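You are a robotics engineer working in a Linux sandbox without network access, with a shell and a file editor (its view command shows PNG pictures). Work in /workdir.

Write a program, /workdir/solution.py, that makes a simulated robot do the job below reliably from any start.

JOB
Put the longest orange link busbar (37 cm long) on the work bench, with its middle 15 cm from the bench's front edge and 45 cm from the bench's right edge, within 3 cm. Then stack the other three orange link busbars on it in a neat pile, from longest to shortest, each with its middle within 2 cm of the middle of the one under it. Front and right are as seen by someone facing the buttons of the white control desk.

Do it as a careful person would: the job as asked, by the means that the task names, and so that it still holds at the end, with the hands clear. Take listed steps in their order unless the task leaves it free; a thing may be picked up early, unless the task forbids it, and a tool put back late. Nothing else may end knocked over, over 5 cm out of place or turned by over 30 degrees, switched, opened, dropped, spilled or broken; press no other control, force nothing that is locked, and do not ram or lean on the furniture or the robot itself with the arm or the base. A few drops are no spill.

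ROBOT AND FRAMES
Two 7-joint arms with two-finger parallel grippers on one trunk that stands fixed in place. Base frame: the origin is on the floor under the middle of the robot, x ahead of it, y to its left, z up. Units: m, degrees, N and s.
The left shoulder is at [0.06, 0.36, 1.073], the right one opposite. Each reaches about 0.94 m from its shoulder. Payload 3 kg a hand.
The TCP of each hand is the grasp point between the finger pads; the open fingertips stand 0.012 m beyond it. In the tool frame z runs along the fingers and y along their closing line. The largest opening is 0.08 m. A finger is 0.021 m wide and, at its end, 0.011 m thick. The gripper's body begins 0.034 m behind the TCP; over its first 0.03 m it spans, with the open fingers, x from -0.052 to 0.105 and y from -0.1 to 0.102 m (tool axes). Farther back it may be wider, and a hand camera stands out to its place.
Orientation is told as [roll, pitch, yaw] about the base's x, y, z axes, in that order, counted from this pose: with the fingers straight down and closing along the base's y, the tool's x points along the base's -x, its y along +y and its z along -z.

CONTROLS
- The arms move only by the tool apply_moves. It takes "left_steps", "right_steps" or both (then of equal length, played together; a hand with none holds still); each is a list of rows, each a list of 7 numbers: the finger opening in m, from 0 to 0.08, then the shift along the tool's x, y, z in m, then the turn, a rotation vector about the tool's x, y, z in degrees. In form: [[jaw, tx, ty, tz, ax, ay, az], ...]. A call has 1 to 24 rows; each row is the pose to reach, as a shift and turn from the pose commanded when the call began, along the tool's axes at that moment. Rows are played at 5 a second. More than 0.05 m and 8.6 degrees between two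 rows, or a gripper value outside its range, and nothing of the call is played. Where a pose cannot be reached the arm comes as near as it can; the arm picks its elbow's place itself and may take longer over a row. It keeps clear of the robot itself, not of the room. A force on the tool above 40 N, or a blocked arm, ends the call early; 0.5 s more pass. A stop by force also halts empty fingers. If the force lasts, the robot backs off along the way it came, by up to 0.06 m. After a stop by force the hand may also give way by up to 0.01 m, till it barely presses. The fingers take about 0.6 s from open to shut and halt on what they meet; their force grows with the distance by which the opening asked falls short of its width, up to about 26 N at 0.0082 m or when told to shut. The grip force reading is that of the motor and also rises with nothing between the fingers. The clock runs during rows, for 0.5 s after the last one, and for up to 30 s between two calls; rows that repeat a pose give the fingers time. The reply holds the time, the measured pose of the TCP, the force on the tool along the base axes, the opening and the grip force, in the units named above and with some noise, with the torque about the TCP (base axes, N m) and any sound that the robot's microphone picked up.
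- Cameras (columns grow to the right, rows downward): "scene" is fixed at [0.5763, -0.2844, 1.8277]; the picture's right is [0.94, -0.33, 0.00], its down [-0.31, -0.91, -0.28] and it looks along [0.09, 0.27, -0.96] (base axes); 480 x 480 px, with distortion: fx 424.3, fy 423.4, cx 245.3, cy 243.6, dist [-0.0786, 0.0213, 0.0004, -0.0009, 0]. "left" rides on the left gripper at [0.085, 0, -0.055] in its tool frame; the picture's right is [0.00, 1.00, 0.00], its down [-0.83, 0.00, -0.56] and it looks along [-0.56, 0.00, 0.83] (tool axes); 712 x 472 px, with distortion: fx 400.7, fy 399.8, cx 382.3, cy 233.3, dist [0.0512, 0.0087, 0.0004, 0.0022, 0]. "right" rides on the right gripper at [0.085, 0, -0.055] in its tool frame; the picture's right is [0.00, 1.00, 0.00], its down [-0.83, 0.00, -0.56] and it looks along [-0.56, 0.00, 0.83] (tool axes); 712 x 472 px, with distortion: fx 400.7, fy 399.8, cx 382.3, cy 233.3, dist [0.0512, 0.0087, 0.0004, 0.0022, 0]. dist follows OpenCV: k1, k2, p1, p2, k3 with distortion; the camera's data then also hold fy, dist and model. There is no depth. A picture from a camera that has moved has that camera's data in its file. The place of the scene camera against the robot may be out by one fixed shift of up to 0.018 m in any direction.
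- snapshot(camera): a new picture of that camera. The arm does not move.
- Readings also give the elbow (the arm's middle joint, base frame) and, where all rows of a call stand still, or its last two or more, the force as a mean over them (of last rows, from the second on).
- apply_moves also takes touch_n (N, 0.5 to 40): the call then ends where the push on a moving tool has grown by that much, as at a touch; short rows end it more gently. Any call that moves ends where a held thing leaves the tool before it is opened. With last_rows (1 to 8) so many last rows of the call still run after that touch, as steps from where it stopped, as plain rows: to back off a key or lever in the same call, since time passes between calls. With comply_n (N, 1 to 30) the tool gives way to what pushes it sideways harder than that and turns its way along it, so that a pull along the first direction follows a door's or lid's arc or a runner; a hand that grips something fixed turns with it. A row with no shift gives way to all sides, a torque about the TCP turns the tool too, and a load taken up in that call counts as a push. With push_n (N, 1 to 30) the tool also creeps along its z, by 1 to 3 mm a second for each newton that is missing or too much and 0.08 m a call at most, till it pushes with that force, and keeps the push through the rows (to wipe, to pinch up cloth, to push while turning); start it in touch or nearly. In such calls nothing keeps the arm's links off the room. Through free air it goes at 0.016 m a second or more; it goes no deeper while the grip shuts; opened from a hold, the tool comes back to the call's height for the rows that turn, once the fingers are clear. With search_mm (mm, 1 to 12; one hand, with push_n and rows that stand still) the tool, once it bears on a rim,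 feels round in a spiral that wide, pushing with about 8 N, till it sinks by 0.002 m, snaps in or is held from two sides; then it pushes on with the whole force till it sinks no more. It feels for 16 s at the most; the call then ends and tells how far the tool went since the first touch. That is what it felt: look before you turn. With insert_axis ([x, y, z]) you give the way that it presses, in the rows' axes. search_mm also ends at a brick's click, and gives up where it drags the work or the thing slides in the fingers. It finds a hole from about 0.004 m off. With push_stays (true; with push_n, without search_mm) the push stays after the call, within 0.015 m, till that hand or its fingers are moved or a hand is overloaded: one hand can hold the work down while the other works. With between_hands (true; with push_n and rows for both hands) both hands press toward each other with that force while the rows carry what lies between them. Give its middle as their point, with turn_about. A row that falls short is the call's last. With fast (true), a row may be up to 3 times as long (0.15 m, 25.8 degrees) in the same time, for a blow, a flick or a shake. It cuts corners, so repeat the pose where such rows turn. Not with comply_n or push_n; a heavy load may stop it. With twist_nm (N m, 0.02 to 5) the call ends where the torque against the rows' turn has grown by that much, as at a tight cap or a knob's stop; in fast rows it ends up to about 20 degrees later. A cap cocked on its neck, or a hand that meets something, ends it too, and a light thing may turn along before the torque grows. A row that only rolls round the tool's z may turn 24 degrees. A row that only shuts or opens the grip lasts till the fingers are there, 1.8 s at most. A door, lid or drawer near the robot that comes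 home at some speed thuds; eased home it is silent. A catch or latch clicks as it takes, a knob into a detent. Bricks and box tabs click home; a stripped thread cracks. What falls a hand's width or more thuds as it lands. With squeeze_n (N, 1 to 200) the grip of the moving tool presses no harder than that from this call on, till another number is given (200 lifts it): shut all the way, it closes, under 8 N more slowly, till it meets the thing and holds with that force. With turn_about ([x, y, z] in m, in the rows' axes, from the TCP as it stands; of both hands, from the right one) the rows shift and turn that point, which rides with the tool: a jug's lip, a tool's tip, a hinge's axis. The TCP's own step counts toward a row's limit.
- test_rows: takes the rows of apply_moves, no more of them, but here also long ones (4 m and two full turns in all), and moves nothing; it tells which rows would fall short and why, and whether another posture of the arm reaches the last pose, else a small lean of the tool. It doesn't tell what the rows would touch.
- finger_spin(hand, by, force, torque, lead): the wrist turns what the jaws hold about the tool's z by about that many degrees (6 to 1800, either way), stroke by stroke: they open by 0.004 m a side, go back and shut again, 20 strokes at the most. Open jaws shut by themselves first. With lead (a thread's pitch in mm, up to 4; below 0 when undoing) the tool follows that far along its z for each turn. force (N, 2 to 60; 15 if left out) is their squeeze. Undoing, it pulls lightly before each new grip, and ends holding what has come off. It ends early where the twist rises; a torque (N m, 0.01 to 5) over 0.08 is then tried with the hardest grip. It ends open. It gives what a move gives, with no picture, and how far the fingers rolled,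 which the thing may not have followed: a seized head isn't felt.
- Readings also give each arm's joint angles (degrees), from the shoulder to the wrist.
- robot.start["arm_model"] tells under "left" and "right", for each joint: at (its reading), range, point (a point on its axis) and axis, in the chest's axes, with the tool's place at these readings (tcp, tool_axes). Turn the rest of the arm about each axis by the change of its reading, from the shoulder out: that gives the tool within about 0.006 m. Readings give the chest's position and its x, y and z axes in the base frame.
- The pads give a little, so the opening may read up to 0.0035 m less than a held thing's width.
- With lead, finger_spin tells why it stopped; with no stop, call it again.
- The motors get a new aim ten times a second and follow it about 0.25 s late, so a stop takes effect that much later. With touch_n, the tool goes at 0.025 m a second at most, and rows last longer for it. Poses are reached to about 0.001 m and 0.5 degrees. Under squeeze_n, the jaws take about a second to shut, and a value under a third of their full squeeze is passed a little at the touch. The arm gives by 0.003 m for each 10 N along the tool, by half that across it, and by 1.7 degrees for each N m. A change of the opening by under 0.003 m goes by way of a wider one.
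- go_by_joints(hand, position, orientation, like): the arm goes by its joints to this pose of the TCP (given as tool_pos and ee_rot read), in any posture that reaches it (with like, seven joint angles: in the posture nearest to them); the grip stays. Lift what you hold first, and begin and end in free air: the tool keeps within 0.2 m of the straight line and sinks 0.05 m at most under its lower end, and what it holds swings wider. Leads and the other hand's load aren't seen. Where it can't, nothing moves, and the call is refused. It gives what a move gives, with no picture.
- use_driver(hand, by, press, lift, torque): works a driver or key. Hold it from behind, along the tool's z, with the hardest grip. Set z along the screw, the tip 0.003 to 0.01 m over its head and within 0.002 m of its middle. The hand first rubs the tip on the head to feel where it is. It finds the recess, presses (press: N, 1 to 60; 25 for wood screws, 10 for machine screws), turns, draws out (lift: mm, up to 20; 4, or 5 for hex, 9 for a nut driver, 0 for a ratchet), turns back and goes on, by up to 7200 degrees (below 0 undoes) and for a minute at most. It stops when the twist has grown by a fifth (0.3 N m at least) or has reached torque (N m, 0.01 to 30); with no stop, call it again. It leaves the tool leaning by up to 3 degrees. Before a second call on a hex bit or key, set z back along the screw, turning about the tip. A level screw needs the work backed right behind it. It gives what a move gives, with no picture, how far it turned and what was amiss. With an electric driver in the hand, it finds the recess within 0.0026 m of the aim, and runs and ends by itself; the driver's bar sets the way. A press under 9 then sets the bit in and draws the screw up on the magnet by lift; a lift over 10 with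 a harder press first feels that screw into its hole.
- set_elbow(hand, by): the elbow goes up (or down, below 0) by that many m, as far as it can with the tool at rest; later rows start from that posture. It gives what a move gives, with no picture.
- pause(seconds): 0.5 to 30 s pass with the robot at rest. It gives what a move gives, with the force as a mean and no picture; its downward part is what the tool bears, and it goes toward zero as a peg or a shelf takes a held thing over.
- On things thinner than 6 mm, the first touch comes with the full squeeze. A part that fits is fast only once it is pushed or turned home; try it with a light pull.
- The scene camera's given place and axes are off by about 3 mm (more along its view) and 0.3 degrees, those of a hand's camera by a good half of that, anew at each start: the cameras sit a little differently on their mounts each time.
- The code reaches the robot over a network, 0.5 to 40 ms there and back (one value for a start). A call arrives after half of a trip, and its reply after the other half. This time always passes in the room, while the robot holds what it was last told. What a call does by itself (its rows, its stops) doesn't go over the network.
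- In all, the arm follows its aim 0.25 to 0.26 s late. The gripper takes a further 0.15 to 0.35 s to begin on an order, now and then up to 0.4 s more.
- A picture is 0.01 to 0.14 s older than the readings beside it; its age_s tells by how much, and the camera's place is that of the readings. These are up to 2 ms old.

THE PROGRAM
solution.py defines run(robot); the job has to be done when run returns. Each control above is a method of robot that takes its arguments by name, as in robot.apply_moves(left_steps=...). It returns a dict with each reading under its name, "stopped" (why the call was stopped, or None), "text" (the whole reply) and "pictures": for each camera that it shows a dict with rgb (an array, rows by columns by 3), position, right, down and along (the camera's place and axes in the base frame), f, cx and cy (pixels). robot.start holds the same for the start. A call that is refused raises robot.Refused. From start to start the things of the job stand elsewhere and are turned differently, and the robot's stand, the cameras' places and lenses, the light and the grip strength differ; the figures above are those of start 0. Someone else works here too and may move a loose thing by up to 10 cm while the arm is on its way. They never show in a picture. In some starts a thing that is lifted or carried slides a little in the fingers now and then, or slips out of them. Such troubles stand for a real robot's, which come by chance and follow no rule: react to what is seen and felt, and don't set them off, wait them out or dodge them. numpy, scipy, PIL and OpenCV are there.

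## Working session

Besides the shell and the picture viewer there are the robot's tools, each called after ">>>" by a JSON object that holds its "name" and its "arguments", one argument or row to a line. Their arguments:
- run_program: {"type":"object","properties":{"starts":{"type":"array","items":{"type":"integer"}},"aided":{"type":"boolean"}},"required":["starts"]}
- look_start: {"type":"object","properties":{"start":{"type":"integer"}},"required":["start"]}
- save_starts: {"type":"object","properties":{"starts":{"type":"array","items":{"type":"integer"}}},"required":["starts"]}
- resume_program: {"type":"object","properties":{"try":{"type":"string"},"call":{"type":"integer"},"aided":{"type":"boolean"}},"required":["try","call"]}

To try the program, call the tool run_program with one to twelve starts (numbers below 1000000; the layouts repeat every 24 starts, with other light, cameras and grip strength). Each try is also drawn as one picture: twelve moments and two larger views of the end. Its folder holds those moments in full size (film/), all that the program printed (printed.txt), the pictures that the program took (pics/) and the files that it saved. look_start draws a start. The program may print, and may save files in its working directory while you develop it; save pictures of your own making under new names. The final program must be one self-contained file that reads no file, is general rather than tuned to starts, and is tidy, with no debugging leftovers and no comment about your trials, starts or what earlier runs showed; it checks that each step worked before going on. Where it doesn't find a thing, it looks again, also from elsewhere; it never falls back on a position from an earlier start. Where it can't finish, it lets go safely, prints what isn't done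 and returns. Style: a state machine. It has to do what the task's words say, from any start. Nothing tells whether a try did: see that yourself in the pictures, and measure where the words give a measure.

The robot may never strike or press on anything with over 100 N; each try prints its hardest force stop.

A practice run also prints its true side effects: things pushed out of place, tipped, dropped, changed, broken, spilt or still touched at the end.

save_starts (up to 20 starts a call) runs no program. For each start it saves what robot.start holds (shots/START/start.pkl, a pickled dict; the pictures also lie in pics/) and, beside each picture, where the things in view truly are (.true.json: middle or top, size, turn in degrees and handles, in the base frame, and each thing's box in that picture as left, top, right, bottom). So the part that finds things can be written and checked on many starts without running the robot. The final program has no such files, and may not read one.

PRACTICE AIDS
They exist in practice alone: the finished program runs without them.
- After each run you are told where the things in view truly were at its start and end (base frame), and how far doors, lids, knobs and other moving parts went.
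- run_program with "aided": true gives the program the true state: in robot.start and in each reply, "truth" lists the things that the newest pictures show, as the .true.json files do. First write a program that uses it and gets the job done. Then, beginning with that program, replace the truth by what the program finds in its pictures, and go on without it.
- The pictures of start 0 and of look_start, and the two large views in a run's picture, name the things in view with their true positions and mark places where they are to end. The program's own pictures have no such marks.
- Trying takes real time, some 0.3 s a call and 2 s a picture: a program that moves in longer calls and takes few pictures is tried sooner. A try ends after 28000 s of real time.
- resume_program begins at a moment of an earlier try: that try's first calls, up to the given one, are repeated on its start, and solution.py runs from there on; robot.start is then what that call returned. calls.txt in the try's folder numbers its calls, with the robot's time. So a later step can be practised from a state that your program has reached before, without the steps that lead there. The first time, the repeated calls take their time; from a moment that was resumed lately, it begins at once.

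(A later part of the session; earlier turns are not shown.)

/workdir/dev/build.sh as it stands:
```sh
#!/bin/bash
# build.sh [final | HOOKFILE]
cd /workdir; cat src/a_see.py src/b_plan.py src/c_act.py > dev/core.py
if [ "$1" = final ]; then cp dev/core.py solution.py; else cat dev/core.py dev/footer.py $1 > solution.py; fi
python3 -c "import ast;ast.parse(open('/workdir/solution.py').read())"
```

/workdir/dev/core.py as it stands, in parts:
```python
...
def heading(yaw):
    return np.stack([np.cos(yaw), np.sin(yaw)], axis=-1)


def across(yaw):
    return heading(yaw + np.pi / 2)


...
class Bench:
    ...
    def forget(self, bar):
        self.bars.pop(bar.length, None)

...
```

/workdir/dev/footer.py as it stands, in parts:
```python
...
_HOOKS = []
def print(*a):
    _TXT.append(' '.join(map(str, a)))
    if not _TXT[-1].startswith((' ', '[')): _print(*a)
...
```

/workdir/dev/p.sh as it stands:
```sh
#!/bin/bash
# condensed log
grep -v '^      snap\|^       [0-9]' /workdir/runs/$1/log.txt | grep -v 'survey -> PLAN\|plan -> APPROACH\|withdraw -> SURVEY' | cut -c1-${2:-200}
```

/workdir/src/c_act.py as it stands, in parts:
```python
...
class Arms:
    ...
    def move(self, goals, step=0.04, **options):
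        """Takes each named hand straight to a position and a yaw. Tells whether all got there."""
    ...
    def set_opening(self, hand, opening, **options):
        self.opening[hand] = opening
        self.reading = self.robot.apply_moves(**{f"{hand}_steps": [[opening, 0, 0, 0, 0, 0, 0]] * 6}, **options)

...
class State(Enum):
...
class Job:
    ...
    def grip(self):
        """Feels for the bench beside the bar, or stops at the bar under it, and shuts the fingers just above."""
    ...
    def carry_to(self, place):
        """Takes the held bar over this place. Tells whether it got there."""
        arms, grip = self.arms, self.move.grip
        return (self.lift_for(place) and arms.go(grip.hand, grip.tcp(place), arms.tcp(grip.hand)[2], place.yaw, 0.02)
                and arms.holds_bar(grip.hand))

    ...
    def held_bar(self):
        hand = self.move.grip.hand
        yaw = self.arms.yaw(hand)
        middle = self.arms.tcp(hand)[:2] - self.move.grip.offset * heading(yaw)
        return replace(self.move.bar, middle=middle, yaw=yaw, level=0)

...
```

```bash
cd /workdir && cp solution.py dev/sol_013.py; for r in 013_start0 013_start14; do echo == $r; dev/p.sh $r 190 | grep -v 'cpu 0\.[0-9]$\|HOLD\| AT '; done; grep -h "SHORT\|TEXT" runs/013_start*/log.txt | cut -c1-260 | sort | uniq -c | sort -rn | head
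```

```text
== 013_start0
[5.2] find_bench -> SURVEY cpu 13.5
   BENCH 0.86 [ 0.6093 -0.6097] 0.368:(0.7582,-0.1594,90.1,L0)
   BARS 0.368:(0.6552,-0.2460,89.9,L0) 0.328:(0.8377,-0.1473,132.8,L0) 0.288:(0.6796,0.2007,89.7,L0) 0.248:(0.7916,0.2166,89.5,L0) piled 0
   MOVE right 0.05 0.04   0.328:(0.8377,-0.1473,132.8,L0) -> 0.328:(0.7627,-0.1187,132.8,L0) 0.328:(0.8184,-0.2192,90.1,L0) => 0.328:(0.8184,-0.2192,90.1,L0)
   BARS 0.368:(0.6552,-0.2460,89.9,L0) 0.288:(0.6796,0.2007,89.7,L0) 0.248:(0.7916,0.2166,89.5,L0) 0.328:(0.8183,-0.2190,90.3,L0) piled 0
   BARS 0.368:(0.6552,-0.2460,89.9,L0) 0.288:(0.6796,0.2007,89.7,L0) 0.248:(0.7916,0.2166,89.5,L0) 0.328:(0.8183,-0.2190,90.3,L0) piled 0
   MOVE right 0.0 0.04   0.368:(0.6552,-0.2460,89.9,L0) -> 0.368:(0.7582,-0.1594,90.1,L0) => 0.368:(0.7582,-0.1594,90.1,L0)
   BARS 0.288:(0.6796,0.2007,89.7,L0) 0.248:(0.7916,0.2166,89.5,L0) 0.328:(0.8183,-0.2190,90.3,L0) 0.368:(0.7588,-0.1594,90.2,L0) piled 1
   BARS 0.288:(0.6796,0.2007,89.7,L0) 0.248:(0.7916,0.2166,89.5,L0) 0.328:(0.8183,-0.2190,90.3,L0) 0.368:(0.7588,-0.1594,90.2,L0) piled 1
   MOVE right 0.0 0.04   0.328:(0.8183,-0.2190,90.3,L0) -> 0.328:(0.8188,-0.1592,90.2,L1) => 0.328:(0.7588,-0.1594,90.2,L1)
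   BARS 0.288:(0.6796,0.2007,89.7,L0) 0.248:(0.7916,0.2166,89.5,L0) 0.368:(0.7588,-0.1594,90.2,L0) 0.328:(0.7583,-0.1595,90.3,L1) piled 2
   BARS 0.288:(0.6796,0.2007,89.7,L0) 0.248:(0.7916,0.2166,89.5,L0) 0.368:(0.7588,-0.1594,90.2,L0) 0.328:(0.7583,-0.1595,90.3,L1) piled 2
   MOVE left 0.0 0.04   0.288:(0.6796,0.2007,-90.3,L0) -> 0.288:(0.6777,0.0604,-89.9,L0) => 0.288:(0.6777,0.0604,-89.9,L0)
   TRUTH moved 0.288 ([0.68, 0.2, 0.864], -90.0, 0) -> ([0.675, 0.121, 0.864], -90.0, 0) snap 29
The bar is not where it was seen before; looking again.
   BARS 0.248:(0.7916,0.2166,89.5,L0) 0.368:(0.7588,-0.1594,90.2,L0) 0.328:(0.7583,-0.1595,90.3,L1) 0.288:(0.6745,0.1207,89.9,L0) piled 2
   MOVE right 0.0 0.04   0.288:(0.6745,0.1207,89.9,L0) -> 0.288:(0.6983,-0.1598,90.3,L2) => 0.288:(0.7583,-0.1595,90.3,L2)
   BARS 0.248:(0.7916,0.2166,89.5,L0) 0.368:(0.7588,-0.1594,90.2,L0) 0.328:(0.7583,-0.1595,90.3,L1) 0.288:(0.7593,-0.1584,90.5,L2) piled 3
   BARS 0.248:(0.7916,0.2166,89.5,L0) 0.368:(0.7588,-0.1594,90.2,L0) 0.328:(0.7583,-0.1595,90.3,L1) 0.288:(0.7593,-0.1584,90.5,L2) piled 3
   MOVE left 0.0 0.06 DRAG  0.248:(0.7916,0.2166,-90.5,L0) -> 0.248:(0.7473,0.2006,-90.5,L0) => 0.248:(0.7473,0.2006,-90.5,L0)
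   TRUTH moved 0.248 ([0.792, 0.216, 0.864], 90.0, 0) -> ([0.75, 0.201, 0.864], 90.0, 0) snap 42
   BARS 0.368:(0.7588,-0.1594,90.2,L0) 0.328:(0.7583,-0.1595,90.3,L1) 0.288:(0.7593,-0.1584,90.5,L2) 0.248:(0.7489,0.2020,90.1,L0) piled 3
   MOVE left 0.01 0.04   0.248:(0.7489,0.2020,-89.9,L0) -> 0.248:(0.6877,0.0605,-89.9,L0) => 0.248:(0.6877,0.0605,-89.9,L0)
   BARS 0.368:(0.7588,-0.1594,90.2,L0) 0.328:(0.7583,-0.1595,90.3,L1) 0.288:(0.7593,-0.1584,90.5,L2) 0.248:(0.6884,0.0599,-89.7,L0) piled 3
   BARS 0.368:(0.7588,-0.1594,90.2,L0) 0.328:(0.7583,-0.1595,90.3,L1) 0.288:(0.7593,-0.1584,90.5,L2) 0.248:(0.6884,0.0599,-89.7,L0) piled 3
   MOVE right 0.0 0.04   0.248:(0.6884,0.0599,90.3,L0) -> 0.248:(0.6993,-0.1589,90.5,L3) => 0.248:(0.7593,-0.1584,90.5,L3)
   BARS 0.368:(0.7588,-0.1594,90.2,L0) 0.328:(0.7583,-0.1595,90.3,L1) 0.288:(0.7593,-0.1584,90.5,L2) 0.248:(0.7593,-0.1581,90.1,L3) piled 4
   BARS 0.368:(0.7588,-0.1594,90.2,L0) 0.328:(0.7583,-0.1595,90.3,L1) 0.288:(0.7593,-0.1584,90.5,L2) 0.248:(0.7593,-0.1581,90.1,L3) piled 4
Done: the four busbars are piled at the spot, from longest to shortest.
== 013_start14
[5.5] find_bench -> SURVEY cpu 13.7
   BENCH 0.86 [ 0.5594 -0.6137] 0.368:(0.7075,-0.1631,90.2,L0)
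   BARS 0.368:(0.5805,-0.1007,90.0,L0) 0.328:(0.7623,-0.2245,84.4,L0) 0.288:(0.6156,0.2685,82.0,L0) 0.248:(0.7268,0.2784,71.9,L0) piled 0
   MOVE right 0.0 0.04   0.328:(0.7623,-0.2245,84.4,L0) -> 0.328:(0.7777,-0.2028,90.2,L0) => 0.328:(0.7777,-0.2028,90.2,L0)
The bar slipped out of the fingers.
   BARS 0.368:(0.5805,-0.1007,90.0,L0) 0.288:(0.6156,0.2685,82.0,L0) 0.248:(0.7268,0.2784,71.9,L0) 0.328:(0.7629,-0.2235,84.1,L0) piled 0
   MOVE right 0.0 0.04   0.328:(0.7629,-0.2235,84.1,L0) -> 0.328:(0.7777,-0.2028,90.2,L0) => 0.328:(0.7777,-0.2028,90.2,L0)
   BARS 0.368:(0.5805,-0.1007,90.0,L0) 0.288:(0.6156,0.2685,82.0,L0) 0.248:(0.7268,0.2784,71.9,L0) 0.328:(0.7783,-0.2029,90.0,L0) piled 0
   BARS 0.368:(0.5805,-0.1007,90.0,L0) 0.288:(0.6156,0.2685,82.0,L0) 0.248:(0.7268,0.2784,71.9,L0) 0.328:(0.7783,-0.2029,90.0,L0) piled 0
   MOVE right 0.0 0.04   0.368:(0.5805,-0.1007,90.0,L0) -> 0.368:(0.7075,-0.1631,90.2,L0) => 0.368:(0.7075,-0.1631,90.2,L0)
   BARS 0.288:(0.6156,0.2685,82.0,L0) 0.248:(0.7268,0.2784,71.9,L0) 0.328:(0.7783,-0.2029,90.0,L0) 0.368:(0.7069,-0.1610,90.0,L0) piled 1
   BARS 0.288:(0.6156,0.2685,82.0,L0) 0.248:(0.7268,0.2784,71.9,L0) 0.328:(0.7783,-0.2029,90.0,L0) 0.368:(0.7069,-0.1610,90.0,L0) piled 1
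   MOVE right 0.0 0.04   0.328:(0.7783,-0.2029,90.0,L0) -> 0.328:(0.7669,-0.1610,90.0,L1) => 0.328:(0.7069,-0.1610,90.0,L1)
   BARS 0.288:(0.6156,0.2685,82.0,L0) 0.248:(0.7268,0.2784,71.9,L0) 0.368:(0.7069,-0.1610,90.0,L0) 0.328:(0.7061,-0.1615,90.0,L1) piled 2
   BARS 0.288:(0.6156,0.2685,82.0,L0) 0.248:(0.7268,0.2784,71.9,L0) 0.368:(0.7069,-0.1610,90.0,L0) 0.328:(0.7061,-0.1615,90.0,L1) piled 2
   MOVE left 0.0 0.04   0.288:(0.6156,0.2685,-98.0,L0) -> 0.288:(0.6263,0.1366,-89.8,L0) => 0.288:(0.6263,0.1366,-89.8,L0)
   BARS 0.248:(0.7268,0.2784,71.9,L0) 0.368:(0.7069,-0.1610,90.0,L0) 0.328:(0.7061,-0.1615,90.0,L1) 0.288:(0.6265,0.1368,-89.9,L0) piled 2
   BARS 0.248:(0.7268,0.2784,71.9,L0) 0.368:(0.7069,-0.1610,90.0,L0) 0.328:(0.7061,-0.1615,90.0,L1) 0.288:(0.6265,0.1368,-89.9,L0) piled 2
   MOVE right 0.0 0.04   0.288:(0.6265,0.1368,90.1,L0) -> 0.288:(0.6461,-0.1615,90.0,L2) => 0.288:(0.7061,-0.1615,90.0,L2)
The bar slipped out of the fingers.
   TRUTH moved 0.288 ([0.627, 0.134, 0.878], -90.0, 1) -> ([0.644, -0.131, 0.864], -90.0, 0) snap 42
   BARS 0.248:(0.7268,0.2784,71.9,L0) 0.368:(0.7069,-0.1610,90.0,L0) 0.328:(0.7061,-0.1615,90.0,L1) 0.288:(0.6426,-0.1320,90.0,L0) piled 2
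   MOVE right 0.0 0.04   0.288:(0.6426,-0.1320,90.0,L0) -> 0.288:(0.6461,-0.1615,90.0,L2) => 0.288:(0.7061,-0.1615,90.0,L2)
The bar slipped out of the fingers.
   TRUTH moved 0.288 ([0.644, -0.131, 0.878], -90.0, 1) -> ([0.646, -0.162, 0.864], -90.0, 0) snap 47
   BARS 0.248:(0.7268,0.2784,71.9,L0) 0.368:(0.7069,-0.1610,90.0,L0) 0.328:(0.7061,-0.1615,90.0,L1) 0.288:(0.6455,-0.1627,90.2,L0) piled 2
   MOVE right 0.0 0.04   0.288:(0.6455,-0.1627,90.2,L0) -> 0.288:(0.6461,-0.1615,90.0,L2) => 0.288:(0.7061,-0.1615,90.0,L2)
   TRUTH moved 0.288 ([0.646, -0.162, 0.864], -90.0, 0) -> ([0.637, -0.222, 0.864], -90.0, 0) snap 50
The bar is not where it was seen before; looking again.
   TRUTH moved 0.288 ([0.637, -0.222, 0.864], -90.0, 0) -> ([0.633, -0.248, 0.864], -90.0, 0) snap 51
   BARS 0.248:(0.7268,0.2784,71.9,L0) 0.368:(0.7069,-0.1610,90.0,L0) 0.328:(0.7061,-0.1615,90.0,L1) 0.288:(0.6325,-0.2487,90.1,L0) piled 2
   MOVE right 0.0 0.04   0.288:(0.6325,-0.2487,90.1,L0) -> 0.288:(0.6461,-0.1615,90.0,L2) => 0.288:(0.7061,-0.1615,90.0,L2)
   BARS 0.248:(0.7268,0.2784,71.9,L0) 0.368:(0.7069,-0.1610,90.0,L0) 0.328:(0.7061,-0.1615,90.0,L1) 0.288:(0.7057,-0.1621,89.7,L2) piled 3
   BARS 0.248:(0.7268,0.2784,71.9,L0) 0.368:(0.7069,-0.1610,90.0,L0) 0.328:(0.7061,-0.1615,90.0,L1) 0.288:(0.7057,-0.1621,89.7,L2) piled 3
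   MOVE left 0.07 0.04   0.248:(0.7268,0.2784,-108.1,L0) -> 0.248:(0.6263,0.1366,-89.8,L0) => 0.248:(0.6263,0.1366,-89.8,L0)
   BARS 0.368:(0.7069,-0.1610,90.0,L0) 0.328:(0.7061,-0.1615,90.0,L1) 0.288:(0.7057,-0.1621,89.7,L2) 0.248:(0.6267,0.1418,-89.6,L0) piled 3
   BARS 0.368:(0.7069,-0.1610,90.0,L0) 0.328:(0.7061,-0.1615,90.0,L1) 0.288:(0.7057,-0.1621,89.7,L2) 0.248:(0.6267,0.1418,-89.6,L0) piled 3
   MOVE right 0.0 0.04   0.248:(0.6267,0.1418,90.4,L0) -> 0.248:(0.6457,-0.1618,89.7,L3) => 0.248:(0.7057,-0.1621,89.7,L3)
The bar slipped out of the fingers.
   TRUTH moved 0.248 ([0.627, 0.136, 0.877], -90.0, 0) -> ([0.63, 0.087, 0.864], -90.0, 0) snap 71
   BARS 0.368:(0.7069,-0.1610,90.0,L0) 0.328:(0.7061,-0.1615,90.0,L1) 0.288:(0.7057,-0.1621,89.7,L2) 0.248:(0.6289,0.0867,90.2,L0) piled 3
   MOVE right 0.0 0.04   0.248:(0.6289,0.0867,90.2,L0) -> 0.248:(0.6457,-0.1618,89.7,L3) => 0.248:(0.7057,-0.1621,89.7,L3)
   BARS 0.368:(0.7069,-0.1610,90.0,L0) 0.328:(0.7061,-0.1615,90.0,L1) 0.288:(0.7057,-0.1621,89.7,L2) 0.248:(0.7058,-0.1620,89.9,L3) piled 4
   BARS 0.368:(0.7069,-0.1610,90.0,L0) 0.328:(0.7061,-0.1615,90.0,L1) 0.288:(0.7057,-0.1621,89.7,L2) 0.248:(0.7058,-0.1620,89.9,L3) piled 4
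Done: the four busbars are piled at the spot, from longest to shortest.
```

```bash
cd /workdir && for r in 013_start7 013_start11; do echo == $r; dev/p.sh $r 190 | grep -v 'cpu 0\.[0-9]$\|HOLD\| AT '; done
```

```text
== 013_start7
[5.4] find_bench -> SURVEY cpu 13.1
   BENCH 0.86 [ 0.6087 -0.6157] 0.368:(0.7563,-0.1649,90.3,L0)
   BARS 0.368:(0.6500,-0.2007,90.0,L0) 0.328:(0.8581,-0.1630,154.9,L0) 0.288:(0.6770,0.1987,90.0,L0) 0.248:(0.7763,0.1981,90.0,L0) piled 0
   MOVE right 0.05 0.04   0.328:(0.8581,-0.1630,154.9,L0) -> 0.328:(0.7494,-0.0659,154.9,L0) 0.328:(0.8165,-0.2046,90.3,L0) => 0.328:(0.8165,-0.2046,90.3,L0)
   BARS 0.368:(0.6500,-0.2007,90.0,L0) 0.288:(0.6770,0.1987,90.0,L0) 0.248:(0.7763,0.1981,90.0,L0) 0.328:(0.8176,-0.2037,90.1,L0) piled 0
   BARS 0.368:(0.6500,-0.2007,90.0,L0) 0.288:(0.6770,0.1987,90.0,L0) 0.248:(0.7763,0.1981,90.0,L0) 0.328:(0.8176,-0.2037,90.1,L0) piled 0
   MOVE right 0.0 0.04   0.368:(0.6500,-0.2007,90.0,L0) -> 0.368:(0.7563,-0.1649,90.3,L0) => 0.368:(0.7563,-0.1649,90.3,L0)
The bar slipped out of the fingers.
   TRUTH moved 0.368 ([0.65, -0.2, 0.877], -90.0, 0) -> ([0.687, -0.189, 0.864], -90.0, 0) snap 16
   BARS 0.288:(0.6770,0.1987,90.0,L0) 0.248:(0.7763,0.1981,90.0,L0) 0.328:(0.8176,-0.2037,90.1,L0) 0.368:(0.6867,-0.1907,89.6,L0) piled 0
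   MOVE right 0.0 0.04   0.368:(0.6867,-0.1907,89.6,L0) -> 0.368:(0.7563,-0.1649,90.3,L0) => 0.368:(0.7563,-0.1649,90.3,L0)
The bar slipped out of the fingers.
   TRUTH moved 0.368 ([0.688, -0.189, 0.877], -90.0, 0) -> ([0.755, -0.168, 0.864], -90.0, 0) snap 21
   BARS 0.288:(0.6770,0.1987,90.0,L0) 0.248:(0.7763,0.1981,90.0,L0) 0.328:(0.8176,-0.2037,90.1,L0) 0.368:(0.7554,-0.1693,90.0,L0) piled 1
   MOVE right 0.0 0.04   0.328:(0.8176,-0.2037,90.1,L0) -> 0.328:(0.8154,-0.1693,90.0,L1) => 0.328:(0.7554,-0.1693,90.0,L1)
   BARS 0.288:(0.6770,0.1987,90.0,L0) 0.248:(0.7763,0.1981,90.0,L0) 0.368:(0.7554,-0.1693,90.0,L0) 0.328:(0.7543,-0.1693,90.4,L1) piled 2
   BARS 0.288:(0.6770,0.1987,90.0,L0) 0.248:(0.7763,0.1981,90.0,L0) 0.368:(0.7554,-0.1693,90.0,L0) 0.328:(0.7543,-0.1693,90.4,L1) piled 2
   MOVE left 0.0 0.04   0.288:(0.6770,0.1987,-90.0,L0) -> 0.288:(0.6751,0.0747,-89.7,L0) => 0.288:(0.6751,0.0747,-89.7,L0)
   BARS 0.248:(0.7763,0.1981,90.0,L0) 0.368:(0.7554,-0.1693,90.0,L0) 0.328:(0.7543,-0.1693,90.4,L1) 0.288:(0.6755,0.0748,-89.6,L0) piled 2
   BARS 0.248:(0.7763,0.1981,90.0,L0) 0.368:(0.7554,-0.1693,90.0,L0) 0.328:(0.7543,-0.1693,90.4,L1) 0.288:(0.6755,0.0748,-89.6,L0) piled 2
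   MOVE right 0.0 0.04   0.288:(0.6755,0.0748,90.4,L0) -> 0.288:(0.6943,-0.1697,90.4,L2) => 0.288:(0.7543,-0.1693,90.4,L2)
   BARS 0.248:(0.7763,0.1981,90.0,L0) 0.368:(0.7554,-0.1693,90.0,L0) 0.328:(0.7543,-0.1693,90.4,L1) 0.288:(0.7544,-0.1702,90.6,L2) piled 3
   BARS 0.248:(0.7763,0.1981,90.0,L0) 0.368:(0.7554,-0.1693,90.0,L0) 0.328:(0.7543,-0.1693,90.4,L1) 0.288:(0.7544,-0.1702,90.6,L2) piled 3
   MOVE left 0.04 0.04   0.248:(0.7763,0.1981,-90.0,L0) -> 0.248:(0.6751,0.0747,-89.7,L0) => 0.248:(0.6751,0.0747,-89.7,L0)
   BARS 0.368:(0.7554,-0.1693,90.0,L0) 0.328:(0.7543,-0.1693,90.4,L1) 0.288:(0.7544,-0.1702,90.6,L2) 0.248:(0.6740,0.0763,-89.5,L0) piled 3
   BARS 0.368:(0.7554,-0.1693,90.0,L0) 0.328:(0.7543,-0.1693,90.4,L1) 0.288:(0.7544,-0.1702,90.6,L2) 0.248:(0.6740,0.0763,-89.5,L0) piled 3
   MOVE right 0.0 0.04   0.248:(0.6740,0.0763,90.5,L0) -> 0.248:(0.6944,-0.1708,90.6,L3) => 0.248:(0.7544,-0.1702,90.6,L3)
   BARS 0.368:(0.7554,-0.1693,90.0,L0) 0.328:(0.7543,-0.1693,90.4,L1) 0.288:(0.7544,-0.1702,90.6,L2) 0.248:(0.7551,-0.1715,90.5,L3) piled 4
   BARS 0.368:(0.7554,-0.1693,90.0,L0) 0.328:(0.7543,-0.1693,90.4,L1) 0.288:(0.7544,-0.1702,90.6,L2) 0.248:(0.7551,-0.1715,90.5,L3) piled 4
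Done: the four busbars are piled at the spot, from longest to shortest.
== 013_start11
[5.6] find_bench -> SURVEY cpu 11.6
   BENCH 0.86 [ 0.609  -0.6126] 0.368:(0.7556,-0.1615,90.4,L0)
   BARS 0.368:(0.6478,-0.2360,90.1,L0) 0.328:(0.8463,-0.1506,53.7,L0) 0.288:(0.6747,0.1967,90.3,L0) 0.248:(0.7814,0.2544,83.9,L0) piled 0
   MOVE right -0.04 0.04   0.328:(0.8463,-0.1506,53.7,L0) -> 0.328:(0.8157,-0.1810,90.4,L0) => 0.328:(0.8157,-0.1810,90.4,L0)
   BARS 0.368:(0.6478,-0.2360,90.1,L0) 0.288:(0.6747,0.1967,90.3,L0) 0.248:(0.7814,0.2544,83.9,L0) 0.328:(0.8150,-0.1806,90.5,L0) piled 0
   BARS 0.368:(0.6478,-0.2360,90.1,L0) 0.288:(0.6747,0.1967,90.3,L0) 0.248:(0.7814,0.2544,83.9,L0) 0.328:(0.8150,-0.1806,90.5,L0) piled 0
   MOVE right 0.0 0.04   0.368:(0.6478,-0.2360,90.1,L0) -> 0.368:(0.7556,-0.1615,90.4,L0) => 0.368:(0.7556,-0.1615,90.4,L0)
   BARS 0.288:(0.6747,0.1967,90.3,L0) 0.248:(0.7814,0.2544,83.9,L0) 0.328:(0.8150,-0.1806,90.5,L0) 0.368:(0.7542,-0.1612,90.6,L0) piled 1
   BARS 0.288:(0.6747,0.1967,90.3,L0) 0.248:(0.7814,0.2544,83.9,L0) 0.328:(0.8150,-0.1806,90.5,L0) 0.368:(0.7542,-0.1612,90.6,L0) piled 1
   MOVE right 0.0 0.04   0.328:(0.8150,-0.1806,90.5,L0) -> 0.328:(0.8142,-0.1606,90.6,L1) => 0.328:(0.7542,-0.1612,90.6,L1)
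   BARS 0.288:(0.6747,0.1967,90.3,L0) 0.248:(0.7814,0.2544,83.9,L0) 0.368:(0.7542,-0.1612,90.6,L0) 0.328:(0.7537,-0.1614,90.7,L1) piled 2
   BARS 0.288:(0.6747,0.1967,90.3,L0) 0.248:(0.7814,0.2544,83.9,L0) 0.368:(0.7542,-0.1612,90.6,L0) 0.328:(0.7537,-0.1614,90.7,L1) piled 2
   MOVE left 0.0 0.04   0.288:(0.6747,0.1967,-89.7,L0) -> 0.288:(0.6737,0.0779,-89.6,L0) => 0.288:(0.6737,0.0779,-89.6,L0)
   BARS 0.248:(0.7814,0.2544,83.9,L0) 0.368:(0.7542,-0.1612,90.6,L0) 0.328:(0.7537,-0.1614,90.7,L1) 0.288:(0.6735,0.0784,-89.4,L0) piled 2
   BARS 0.248:(0.7814,0.2544,83.9,L0) 0.368:(0.7542,-0.1612,90.6,L0) 0.328:(0.7537,-0.1614,90.7,L1) 0.288:(0.6735,0.0784,-89.4,L0) piled 2
   MOVE right 0.0 0.04   0.288:(0.6735,0.0784,90.6,L0) -> 0.288:(0.6937,-0.1621,90.7,L2) => 0.288:(0.7537,-0.1614,90.7,L2)
   BARS 0.248:(0.7814,0.2544,83.9,L0) 0.368:(0.7542,-0.1612,90.6,L0) 0.328:(0.7537,-0.1614,90.7,L1) 0.288:(0.7523,-0.1599,90.6,L2) piled 3
   BARS 0.248:(0.7814,0.2544,83.9,L0) 0.368:(0.7542,-0.1612,90.6,L0) 0.328:(0.7537,-0.1614,90.7,L1) 0.288:(0.7523,-0.1599,90.6,L2) piled 3
   MOVE left 0.08 0.04   0.248:(0.7814,0.2544,-96.1,L0) -> 0.248:(0.6737,0.0779,-89.6,L0) => 0.248:(0.6737,0.0779,-89.6,L0)
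   BARS 0.368:(0.7542,-0.1612,90.6,L0) 0.328:(0.7537,-0.1614,90.7,L1) 0.288:(0.7523,-0.1599,90.6,L2) 0.248:(0.6722,0.0796,-89.3,L0) piled 3
   BARS 0.368:(0.7542,-0.1612,90.6,L0) 0.328:(0.7537,-0.1614,90.7,L1) 0.288:(0.7523,-0.1599,90.6,L2) 0.248:(0.6722,0.0796,-89.3,L0) piled 3
   MOVE right 0.0 0.04   0.248:(0.6722,0.0796,90.7,L0) -> 0.248:(0.6923,-0.1606,90.6,L3) => 0.248:(0.7523,-0.1599,90.6,L3)
   BARS 0.368:(0.7542,-0.1612,90.6,L0) 0.328:(0.7537,-0.1614,90.7,L1) 0.288:(0.7523,-0.1599,90.6,L2) 0.248:(0.7527,-0.1588,90.5,L3) piled 4
   BARS 0.368:(0.7542,-0.1612,90.6,L0) 0.328:(0.7537,-0.1614,90.7,L1) 0.288:(0.7523,-0.1599,90.6,L2) 0.248:(0.7527,-0.1588,90.5,L3) piled 4
Done: the four busbars are piled at the spot, from longest to shortest.
```

```bash
cd /workdir
cat > dev/h_drop.py <<'EOF'

_S = {}
def _drop(job, name, s):
    if 'rng' not in _S:
        _S['rng'] = np.random.default_rng(int(abs(job.arms.robot.start['left_tool_pos'][0]) * 1e4) + 1); job.MOST_SURVEYS = 70
    rng = _S['rng']
    if name == 'check_pile' and s is State.SET_DOWN and job.move.end.level and _S.get(job.move.bar.length, 0) < 1:
        _S[job.move.bar.length] = _S.get(job.move.bar.length, 0) + 1
        end = job.move.end; side = np.sign((job.held_bar().middle - end.middle) @ across(end.yaw))
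        aside = rng.uniform(0.008, 0.022) if rng.random() < .6 else rng.uniform(0.022, 0.04)
        along, yaw = rng.normal(0, .004), rng.normal(0, 1)
        print(f'INJECT {end.length} aside {side * aside:.4f} along {along:.3f} yaw {yaw:.1f}')
        job.carry_to(replace(end, middle=end.middle + side * aside * across(end.yaw) + along * heading(end.yaw), yaw=end.yaw + np.radians(yaw)))
        job.arms.set_opening(job.move.grip.hand, 0.05); job.bench.forget(end)
        return State.WITHDRAW
_HOOKS.append(_drop)
EOF
dev/build.sh dev/h_drop.py
```

```text
(no output)
```

>>> {"name": "run_program", "arguments": {
  "starts": [9,21,6,3],
  "aided": true
}}

```text
start 9: the program ran to its end; ended at 978 s after 619 calls; force stops 0; side effects: link bar tipped; picture: runs/014_start9/film.png
truly, at the start (base frame, m): link busbar middle [0.598, -0.221, 0.864], turned -90.0 degrees; link busbar middle [0.787, -0.076, 0.864], turned -86.0 degrees; link busbar middle [0.63, 0.2, 0.864], turned -90.0 degrees; link busbar middle [0.737, 0.216, 0.864], turned 56.0 degrees; main switch middle [0.865, 0.266, 0.927], turned to 90.0 degrees (shut 0.0, open 90.0); mode switch middle [0.865, 0.331, 0.927], turned to 0.0 degrees (shut 0.0, open 90.0); vacuum switch middle [0.865, 0.396, 0.927], turned to 0.0 degrees (shut 0.0, open 90.0); swing across button middle [0.865, 0.455, 0.923], slid to -0.0 (shut 0.0, open 0.004); knurled nut middle [0.91, 0.075, 0.901], turned -90.0 degrees; used cap bin middle [0.915, -0.37, 0.882], turned -90.0 degrees
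truly, at the end (base frame, m): link busbar middle [0.707, -0.166, 0.864], turned -89.0 degrees; bench front strip top [0.695, 0.59, 0.86], turned -90.0 degrees; link busbar middle [0.706, -0.166, 0.872], turned -89.0 degrees; link busbar middle [0.659, -0.166, 0.864], turned -89.0 degrees; link busbar middle [0.737, 0.216, 0.864], turned 56.0 degrees
truly, parts that move: main switch turns from 0 (shut) to 90 (open) degrees: 90 at the start, 90 to 90 on the way, 90 at the end; mode switch turns from 0 (shut) to 90 (open) degrees: 0 at the start, 0 to 0 on the way, 0 at the end; vacuum switch turns from 0 (shut) to 90 (open) degrees: 0 at the start, 0 to 0 on the way, 0 at the end; swing across button slides from 0 (shut) to 4 (open) mm: -0 at the start, -0 to -0 on the way, -0 at the end; scanner button slides from 0 (shut) to 3 (open) mm: -0 at the start, -0 to -0 on the way, -0 at the end; emergency stop button slides from 0 (shut) to 8 (open) mm: 0 at the start, 0 to 0 on the way, 0 at the end; degreaser bottle trigger turns from 0 (shut) to 20 (open) degrees: -0 at the start, -0 to -0 on the way, -0 at the end; reset button slides from 0 (shut) to 4 (open) mm: -0 at the start, -0 to -0 on the way, -0 at the end
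king again.
The bar is not where it was seen before; looking again.
The bar is not where it was seen before; looking again.
The bar is not where it was seen before; looking again.
The bar is not where it was seen before; looking again.
The bar is not where it was seen before; looking again.
The bar is not where it was seen before; looking again.
The bar is not where it was seen before; looking again.
The bar is not where it was seen before; looking again.
The bar is not where it was seen before; looking again.
The bar is not where it was seen before; looking again.
The bar is not where it was seen before; looking again.
The bar is not where it was seen before; looking again.
The bar is not where it was seen before; looking again.
The bar is not where it was seen before; looking again.
The bar is not where it was seen before; looking again.
The bar is not where it was seen before; looking again.
The bar is not where it was seen before; looking again.
The bar is not where it was seen before; looking again.
The bar is not where it was seen before; looking again.
The bar is not where it was seen before; looking again.
The bar is not where it was seen before; looking again.
The bar is not where it was seen before; looking again.
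The bar is not where it was seen before; looking again.
The bar is not where it was seen before; looking again.
The bar is not where it was seen before; looking again.
The bar is not where it was seen before; looking again.
The bar is not where it was seen before; looking again.
The bar is not where it was seen before; looking again.
The bar is not where it was seen before; looking again.
The bar is not where it was seen before; looking again.
The bar is not where it was seen before; looking again.
The bar is not where it was seen before; looking again.
The bar is not where it was seen before; looking again.
The bar is not where it was seen before; looking again.
The bar is not where it was seen before; looking again.
The bar is not where it was seen before; looking again.
The bar is not where it was seen before; looking again.
The bar is not where it was seen before; looking again.
The bar is not where it was seen before; looking again.
The bar is not where it was seen before; looking again.
The bar is not where it was seen before; looking again.
The bar is not where it was seen before; looking again.
The bar is not where it was seen before; looking again.
Not done: the tries ran out. Busbars that are not in their place: 29 cm, 25 cm.

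start 21: the program ran to its end; ended at 472 s after 270 calls; force stops 0; side effects: none; picture: runs/014_start21/film.png
truly, at the start (base frame, m): link busbar middle [0.593, -0.166, 0.864], turned -90.0 degrees; bench front strip top [0.695, 0.54, 0.86], turned -90.0 degrees; link busbar middle [0.791, -0.156, 0.864], turned 102.0 degrees; link busbar middle [0.63, 0.15, 0.864], turned -90.0 degrees; link busbar middle [0.73, 0.15, 0.864], turned -90.0 degrees; main switch middle [0.865, 0.216, 0.927], turned to 90.0 degrees (shut 0.0, open 90.0); mode switch middle [0.865, 0.281, 0.927], turned to 0.0 degrees (shut 0.0, open 90.0); vacuum switch middle [0.865, 0.346, 0.927], turned to 0.0 degrees (shut 0.0, open 90.0); swing across button middle [0.865, 0.405, 0.923], slid to -0.0 (shut 0.0, open 0.004); knurled nut middle [0.91, 0.025, 0.901], turned -90.0 degrees; emergency stop button middle [0.988, 0.221, 0.944], slid to 0.0 (shut 0.0, open 0.008)
truly, at the end (base frame, m): link busbar middle [0.707, -0.207, 0.864], turned -90.0 degrees; bench front strip top [0.695, 0.54, 0.86], turned -90.0 degrees; link busbar middle [0.708, -0.207, 0.872], turned 91.0 degrees; link busbar middle [0.707, -0.207, 0.88], turned 91.0 degrees; link busbar middle [0.706, -0.208, 0.888], turned -89.0 degrees
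truly, parts that move: main switch turns from 0 (shut) to 90 (open) degrees: 90 at the start, 90 to 90 on the way, 90 at the end; mode switch turns from 0 (shut) to 90 (open) degrees: 0 at the start, 0 to 0 on the way, 0 at the end; vacuum switch turns from 0 (shut) to 90 (open) degrees: 0 at the start, 0 to 0 on the way, 0 at the end; swing across button slides from 0 (shut) to 4 (open) mm: -0 at the start, -0 to -0 on the way, -0 at the end; emergency stop button slides from 0 (shut) to 8 (open) mm: 0 at the start, 0 to 0 on the way, 0 at the end; scanner button slides from 0 (shut) to 3 (open) mm: -0 at the start, -0 to -0 on the way, -0 at the end; speed switch turns from 0 (shut) to 90 (open) degrees: 0 at the start, 0 to 0 on the way, 0 at the end; reset button slides from 0 (shut) to 4 (open) mm: -0 at the start, -0 to -0 on the way, -0 at the end
INJECT 0.328 aside -0.0172 along 0.005 yaw 1.2
INJECT 0.288 aside 0.0138 along -0.002 yaw 0.4
The bar is not where it was seen before; looking again.
INJECT 0.248 aside 0.0278 along 0.004 yaw 0.8
Done: the four busbars are piled at the spot, from longest to shortest.

start 6: the program ran to its end; ended at 502 s after 296 calls; force stops 0; side effects: none; picture: runs/014_start6/film.png
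truly, at the start (base frame, m): link busbar middle [0.542, -0.247, 0.864], turned -90.0 degrees; link busbar middle [0.746, -0.185, 0.864], turned -87.0 degrees; link busbar middle [0.58, 0.2, 0.864], turned -90.0 degrees; link busbar middle [0.673, 0.263, 0.864], turned -103.0 degrees; main switch middle [0.815, 0.266, 0.927], turned to 90.0 degrees (shut 0.0, open 90.0); mode switch middle [0.815, 0.331, 0.927], turned to 0.0 degrees (shut 0.0, open 90.0); vacuum switch middle [0.815, 0.396, 0.927], turned to 0.0 degrees (shut 0.0, open 90.0); swing across button middle [0.815, 0.455, 0.923], slid to -0.0 (shut 0.0, open 0.004); lower button middle [0.815, 0.51, 0.923], slid to -0.0 (shut 0.0, open 0.004); reset button middle [0.897, 0.4, 0.923], slid to -0.0 (shut 0.0, open 0.004); emergency stop button middle [0.938, 0.271, 0.944], slid to 0.0 (shut 0.0, open 0.008); swing square button middle [0.885, 0.455, 0.923], slid to -0.0 (shut 0.0, open 0.004); speed switch middle [0.95, 0.344, 0.927], turned to 0.0 degrees (shut 0.0, open 90.0); knurled nut middle [0.86, 0.075, 0.901], turned -90.0 degrees; raise button middle [0.885, 0.51, 0.923], slid to -0.0 (shut 0.0, open 0.004); jog right button middle [0.848, 0.564, 0.923], slid to -0.0 (shut 0.0, open 0.004)
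truly, at the end (base frame, m): link busbar middle [0.659, -0.157, 0.864], turned -90.0 degrees; bench front strip top [0.645, 0.59, 0.86], turned -90.0 degrees; link busbar middle [0.659, -0.162, 0.872], turned -90.0 degrees; link busbar middle [0.659, -0.16, 0.88], turned 90.0 degrees; link busbar middle [0.661, -0.16, 0.888], turned -90.0 degrees
truly, parts that move: main switch turns from 0 (shut) to 90 (open) degrees: 90 at the start, 90 to 90 on the way, 90 at the end; mode switch turns from 0 (shut) to 90 (open) degrees: 0 at the start, 0 to 0 on the way, 0 at the end; vacuum switch turns from 0 (shut) to 90 (open) degrees: 0 at the start, 0 to 0 on the way, 0 at the end; swing across button slides from 0 (shut) to 4 (open) mm: -0 at the start, -0 to -0 on the way, -0 at the end; lower button slides from 0 (shut) to 4 (open) mm: -0 at the start, -0 to -0 on the way, -0 at the end; reset button slides from 0 (shut) to 4 (open) mm: -0 at the start, -0 to -0 on the way, -0 at the end; emergency stop button slides from 0 (shut) to 8 (open) mm: 0 at the start, 0 to 0 on the way, 0 at the end; swing square button slides from 0 (shut) to 4 (open) mm: -0 at the start, -0 to -0 on the way, -0 at the end
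The bar slipped out of the fingers.
INJECT 0.328 aside -0.0396 along -0.002 yaw 0.1
The bar slipped out of the fingers.
INJECT 0.288 aside 0.0146 along -0.003 yaw -0.7
The bar is not where it was seen before; looking again.
The bar is not where it was seen before; looking again.
The bar is not where it was seen before; looking again.
The bar is not where it was seen before; looking again.
The bar is not where it was seen before; looking again.
The hand was stopped on its way; setting the bar down there.
INJECT 0.248 aside 0.0353 along -0.003 yaw -1.4
Done: the four busbars are piled at the spot, from longest to shortest.

start 3: the program ran to its end; ended at 998 s after 662 calls; force stops 0; side effects: link bar tipped; picture: runs/014_start3/film.png
truly, at the start (base frame, m): link busbar middle [0.589, -0.175, 0.864], turned -90.0 degrees; link busbar middle [0.75, -0.104, 0.864], turned 86.0 degrees; link busbar middle [0.63, 0.2, 0.864], turned -90.0 degrees; link busbar middle [0.692, 0.207, 0.864], turned -98.0 degrees; main switch middle [0.865, 0.266, 0.927], turned to 90.0 degrees (shut 0.0, open 90.0); mode switch middle [0.865, 0.331, 0.927], turned to 0.0 degrees (shut 0.0, open 90.0); knurled nut middle [0.91, 0.075, 0.901], turned -90.0 degrees; vacuum switch middle [0.865, 0.396, 0.927], turned to 0.0 degrees (shut 0.0, open 90.0)
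truly, at the end (base frame, m): link busbar middle [0.707, -0.165, 0.864], turned -90.0 degrees; bench front strip top [0.695, 0.59, 0.86], turned -90.0 degrees; link busbar middle [0.703, -0.167, 0.872], turned 90.0 degrees; link busbar middle [0.663, -0.167, 0.864], turned -90.0 degrees; link busbar middle [0.692, 0.207, 0.864], turned -98.0 degrees
truly, parts that move: main switch turns from 0 (shut) to 90 (open) degrees: 90 at the start, 90 to 90 on the way, 90 at the end; mode switch turns from 0 (shut) to 90 (open) degrees: 0 at the start, 0 to 0 on the way, 0 at the end; vacuum switch turns from 0 (shut) to 90 (open) degrees: 0 at the start, 0 to 0 on the way, 0 at the end; scanner button slides from 0 (shut) to 3 (open) mm: -0 at the start, -0 to -0 on the way, -0 at the end; degreaser bottle trigger turns from 0 (shut) to 20 (open) degrees: -0 at the start, -0 to -0 on the way, -0 at the end; swing across button slides from 0 (shut) to 4 (open) mm: -0 at the start, -0 to -0 on the way, -0 at the end; emergency stop button slides from 0 (shut) to 8 (open) mm: 0 at the start, 0 to 0 on the way, 0 at the end; reset button slides from 0 (shut) to 4 (open) mm: -0 at the start, -0 to -0 on the way, -0 at the end
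king again.
The bar is not where it was seen before; looking again.
The bar is not where it was seen before; looking again.
The bar is not where it was seen before; looking again.
The bar is not where it was seen before; looking again.
The bar is not where it was seen before; looking again.
The bar is not where it was seen before; looking again.
The bar is not where it was seen before; looking again.
The bar is not where it was seen before; looking again.
The bar is not where it was seen before; looking again.
The bar is not where it was seen before; looking again.
The bar is not where it was seen before; looking again.
The bar is not where it was seen before; looking again.
The bar is not where it was seen before; looking again.
The bar is not where it was seen before; looking again.
The bar is not where it was seen before; looking again.
The bar is not where it was seen before; looking again.
The bar is not where it was seen before; looking again.
The bar is not where it was seen before; looking again.
The bar is not where it was seen before; looking again.
The bar is not where it was seen before; looking again.
The bar is not where it was seen before; looking again.
The bar is not where it was seen before; looking again.
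The bar is not where it was seen before; looking again.
The bar is not where it was seen before; looking again.
The bar is not where it was seen before; looking again.
The bar is not where it was seen before; looking again.
The bar is not where it was seen before; looking again.
The bar is not where it was seen before; looking again.
The bar is not where it was seen before; looking again.
The bar is not where it was seen before; looking again.
The bar is not where it was seen before; looking again.
The bar is not where it was seen before; looking again.
The bar is not where it was seen before; looking again.
The bar is not where it was seen before; looking again.
The bar is not where it was seen before; looking again.
The bar is not where it was seen before; looking again.
The bar is not where it was seen before; looking again.
The bar is not where it was seen before; looking again.
The bar is not where it was seen before; looking again.
The bar is not where it was seen before; looking again.
The bar is not where it was seen before; looking again.
The bar is not where it was seen before; looking again.
The bar is not where it was seen before; looking again.
Not done: the tries ran out. Busbars that are not in their place: 29 cm, 25 cm.
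```

```bash
cd /workdir && cat > dev/q.sh <<'EOF'
#!/bin/bash
# very condensed log: q.sh RUN [from-pattern] [lines]
dev/p.sh $1 400 | grep -v 'cpu [0-9.]*$\|HOLD\| AT ' | sed -e 's/0\.\([23][0-9]8\)/\1/g; s/(\(0\.[0-9][0-9][0-9]\)[0-9],\(-\?0\.[0-9][0-9][0-9]\)[0-9]/(\1,\2/g; s/0\.\([0-9][0-9][0-9]\)/.\1/g' | uniq | awk -v p="${2:-BENCH}" '$0~p{f=1} f' | head -${3:-60} | cut -c1-170
EOF
chmod +x dev/q.sh; dev/q.sh 014_start9 INJECT 36; echo; dev/q.sh 014_start3 'INJECT 288' 16
```

```text
INJECT 328 aside -.0324 along -.007 yaw 1.7
   TRUTH moved 328 ([.767, -.167, .886], -89.0, 0) -> ([.739, -.173, .864], -88.0, 0) snap 17
   BARS 288:(.625,.200,90.0,L0) 248:(.731,.216,55.9,L0) 368:(.706,-.163,90.7,L0) 328:(.738,-.172,92.3,L0) piled 1
   MOVE right 0.0 0.06 DRAG  328:(.738,-.172,92.3,L0) -> 328:(.775,-.163,92.3,L0) => 328:(.775,-.163,92.3,L0)
   TRUTH moved 328 ([.739, -.173, .864], -88.0, 0) -> ([.745, -.227, .864], -88.0, 0) snap 20
The bar is not where it was seen before; looking again.
   BARS 288:(.625,.200,90.0,L0) 248:(.731,.216,55.9,L0) 368:(.706,-.163,90.7,L0) 328:(.743,-.227,92.3,L0) piled 1
   MOVE right 0.0 0.06 DRAG  328:(.743,-.227,92.3,L0) -> 328:(.775,-.163,92.3,L0) => 328:(.775,-.163,92.3,L0)
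   TRUTH moved 328 ([.745, -.227, .864], -88.0, 0) -> ([.775, -.166, .864], -88.0, 0) snap 25
   BARS 288:(.625,.200,90.0,L0) 248:(.731,.216,55.9,L0) 368:(.706,-.163,90.7,L0) 328:(.774,-.165,92.2,L0) piled 1
   MOVE right 0.0 0.04   328:(.774,-.165,92.2,L0) -> 328:(.766,-.162,90.7,L1) => 328:(.706,-.163,90.7,L1)
   BARS 288:(.625,.200,90.0,L0) 248:(.731,.216,55.9,L0) 368:(.706,-.163,90.7,L0) 328:(.705,-.163,90.6,L1) piled 2
   MOVE right -0.02 0.04   288:(.625,.200,90.0,L0) -> 288:(.645,-.164,90.6,L2) => 288:(.705,-.163,90.6,L2)
INJECT 288 aside .0183 along .002 yaw 0.8
   TRUTH moved 288 ([.645, -.167, .893], -90.0, 0) -> ([.659, -.166, .864], -89.0, 180) snap 39
   BARS 248:(.731,.216,55.9,L0) 368:(.706,-.163,90.7,L0) 328:(.705,-.163,90.6,L1) 288:(.658,-.166,91.5,L0,DOWN) piled 2
   MOVE right 0.0 .032   288:(.658,-.166,91.5,L0,DOWN) -> 288:(.635,-.184,90.5,L0,DOWN) => 288:(.635,-.184,90.5,L0,DOWN)
The bar is not where it was seen before; looking again.
   BARS 248:(.731,.216,55.9,L0) 368:(.706,-.163,90.7,L0) 328:(.705,-.163,90.6,L1) 288:(.657,-.165,91.4,L0,DOWN) piled 2
   MOVE right 0.0 .032   288:(.657,-.165,91.4,L0,DOWN) -> 288:(.635,-.184,90.5,L0,DOWN) => 288:(.635,-.184,90.5,L0,DOWN)
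The bar is not where it was seen before; looking again.
   BARS 248:(.731,.216,55.9,L0) 368:(.706,-.163,90.7,L0) 328:(.705,-.163,90.6,L1) 288:(.657,-.166,91.5,L0,DOWN) piled 2
   MOVE right 0.0 .032   288:(.657,-.166,91.5,L0,DOWN) -> 288:(.635,-.184,90.5,L0,DOWN) => 288:(.635,-.184,90.5,L0,DOWN)
The bar is not where it was seen before; looking again.
   BARS 248:(.731,.216,55.9,L0) 368:(.706,-.163,90.7,L0) 328:(.705,-.163,90.6,L1) 288:(.658,-.166,91.5,L0,DOWN) piled 2
   MOVE right 0.0 .032   288:(.658,-.166,91.5,L0,DOWN) -> 288:(.635,-.184,90.5,L0,DOWN) => 288:(.635,-.184,90.5,L0,DOWN)
The bar is not where it was seen before; looking again.
   BARS 248:(.731,.216,55.9,L0) 368:(.706,-.163,90.7,L0) 328:(.705,-.163,90.6,L1) 288:(.658,-.166,91.3,L0,DOWN) piled 2
   MOVE right 0.0 .032   288:(.658,-.166,91.3,L0,DOWN) -> 288:(.635,-.184,90.5,L0,DOWN) => 288:(.635,-.184,90.5,L0,DOWN)
The bar is not where it was seen before; looking again.
   BARS 248:(.731,.216,55.9,L0) 368:(.706,-.163,90.7,L0) 328:(.705,-.163,90.6,L1) 288:(.657,-.167,91.3,L0,DOWN) piled 2
   MOVE right 0.0 .032   288:(.657,-.167,91.3,L0,DOWN) -> 288:(.635,-.184,90.5,L0,DOWN) => 288:(.635,-.184,90.5,L0,DOWN)
The bar is not where it was seen before; looking again.
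   BARS 248:(.731,.216,55.9,L0) 368:(.706,-.163,90.7,L0) 328:(.705,-.163,90.6,L1) 288:(.658,-.166,91.3,L0,DOWN) piled 2
   MOVE right 0.0 .032   288:(.658,-.166,91.3,L0,DOWN) -> 288:(.635,-.184,90.5,L0,DOWN) => 288:(.635,-.184,90.5,L0,DOWN)
The bar is not where it was seen before; looking again.

INJECT 288 aside .0126 along .000 yaw -0.8
   TRUTH moved 288 ([.644, -.169, .894], -90.0, 0) -> ([.663, -.167, .864], -90.0, 180) snap 63
   BARS 248:(.689,.205,82.4,L0) 368:(.703,-.165,90.4,L0) 328:(.703,-.166,90.7,L1) 288:(.659,-.168,90.8,L0,DOWN) piled 2
   MOVE right 0.0 0.06 DRAG  288:(.659,-.168,90.8,L0,DOWN) -> 288:(.636,-.182,90.8,L0,DOWN) => 288:(.636,-.182,90.8,L0,DOWN)
The bar is not where it was seen before; looking again.
   BARS 248:(.689,.205,82.4,L0) 368:(.703,-.165,90.4,L0) 328:(.703,-.166,90.7,L1) 288:(.659,-.168,90.9,L0,DOWN) piled 2
   MOVE right 0.0 0.06 DRAG  288:(.659,-.168,90.9,L0,DOWN) -> 288:(.636,-.182,90.9,L0,DOWN) => 288:(.636,-.182,90.9,L0,DOWN)
The bar is not where it was seen before; looking again.
   BARS 248:(.689,.205,82.4,L0) 368:(.703,-.165,90.4,L0) 328:(.703,-.166,90.7,L1) 288:(.659,-.168,90.6,L0,DOWN) piled 2
   MOVE right 0.0 0.06 DRAG  288:(.659,-.168,90.6,L0,DOWN) -> 288:(.636,-.182,90.6,L0,DOWN) => 288:(.636,-.182,90.6,L0,DOWN)
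The bar is not where it was seen before; looking again.
   BARS 248:(.689,.205,82.4,L0) 368:(.703,-.165,90.4,L0) 328:(.703,-.166,90.7,L1) 288:(.659,-.168,90.8,L0,DOWN) piled 2
   MOVE right 0.0 0.06 DRAG  288:(.659,-.168,90.8,L0,DOWN) -> 288:(.636,-.182,90.8,L0,DOWN) => 288:(.636,-.182,90.8,L0,DOWN)
The bar is not where it was seen before; looking again.
   BARS 248:(.689,.205,82.4,L0) 368:(.703,-.165,90.4,L0) 328:(.703,-.166,90.7,L1) 288:(.659,-.168,90.8,L0,DOWN) piled 2
   MOVE right 0.0 0.06 DRAG  288:(.659,-.168,90.8,L0,DOWN) -> 288:(.636,-.182,90.8,L0,DOWN) => 288:(.636,-.182,90.8,L0,DOWN)
```

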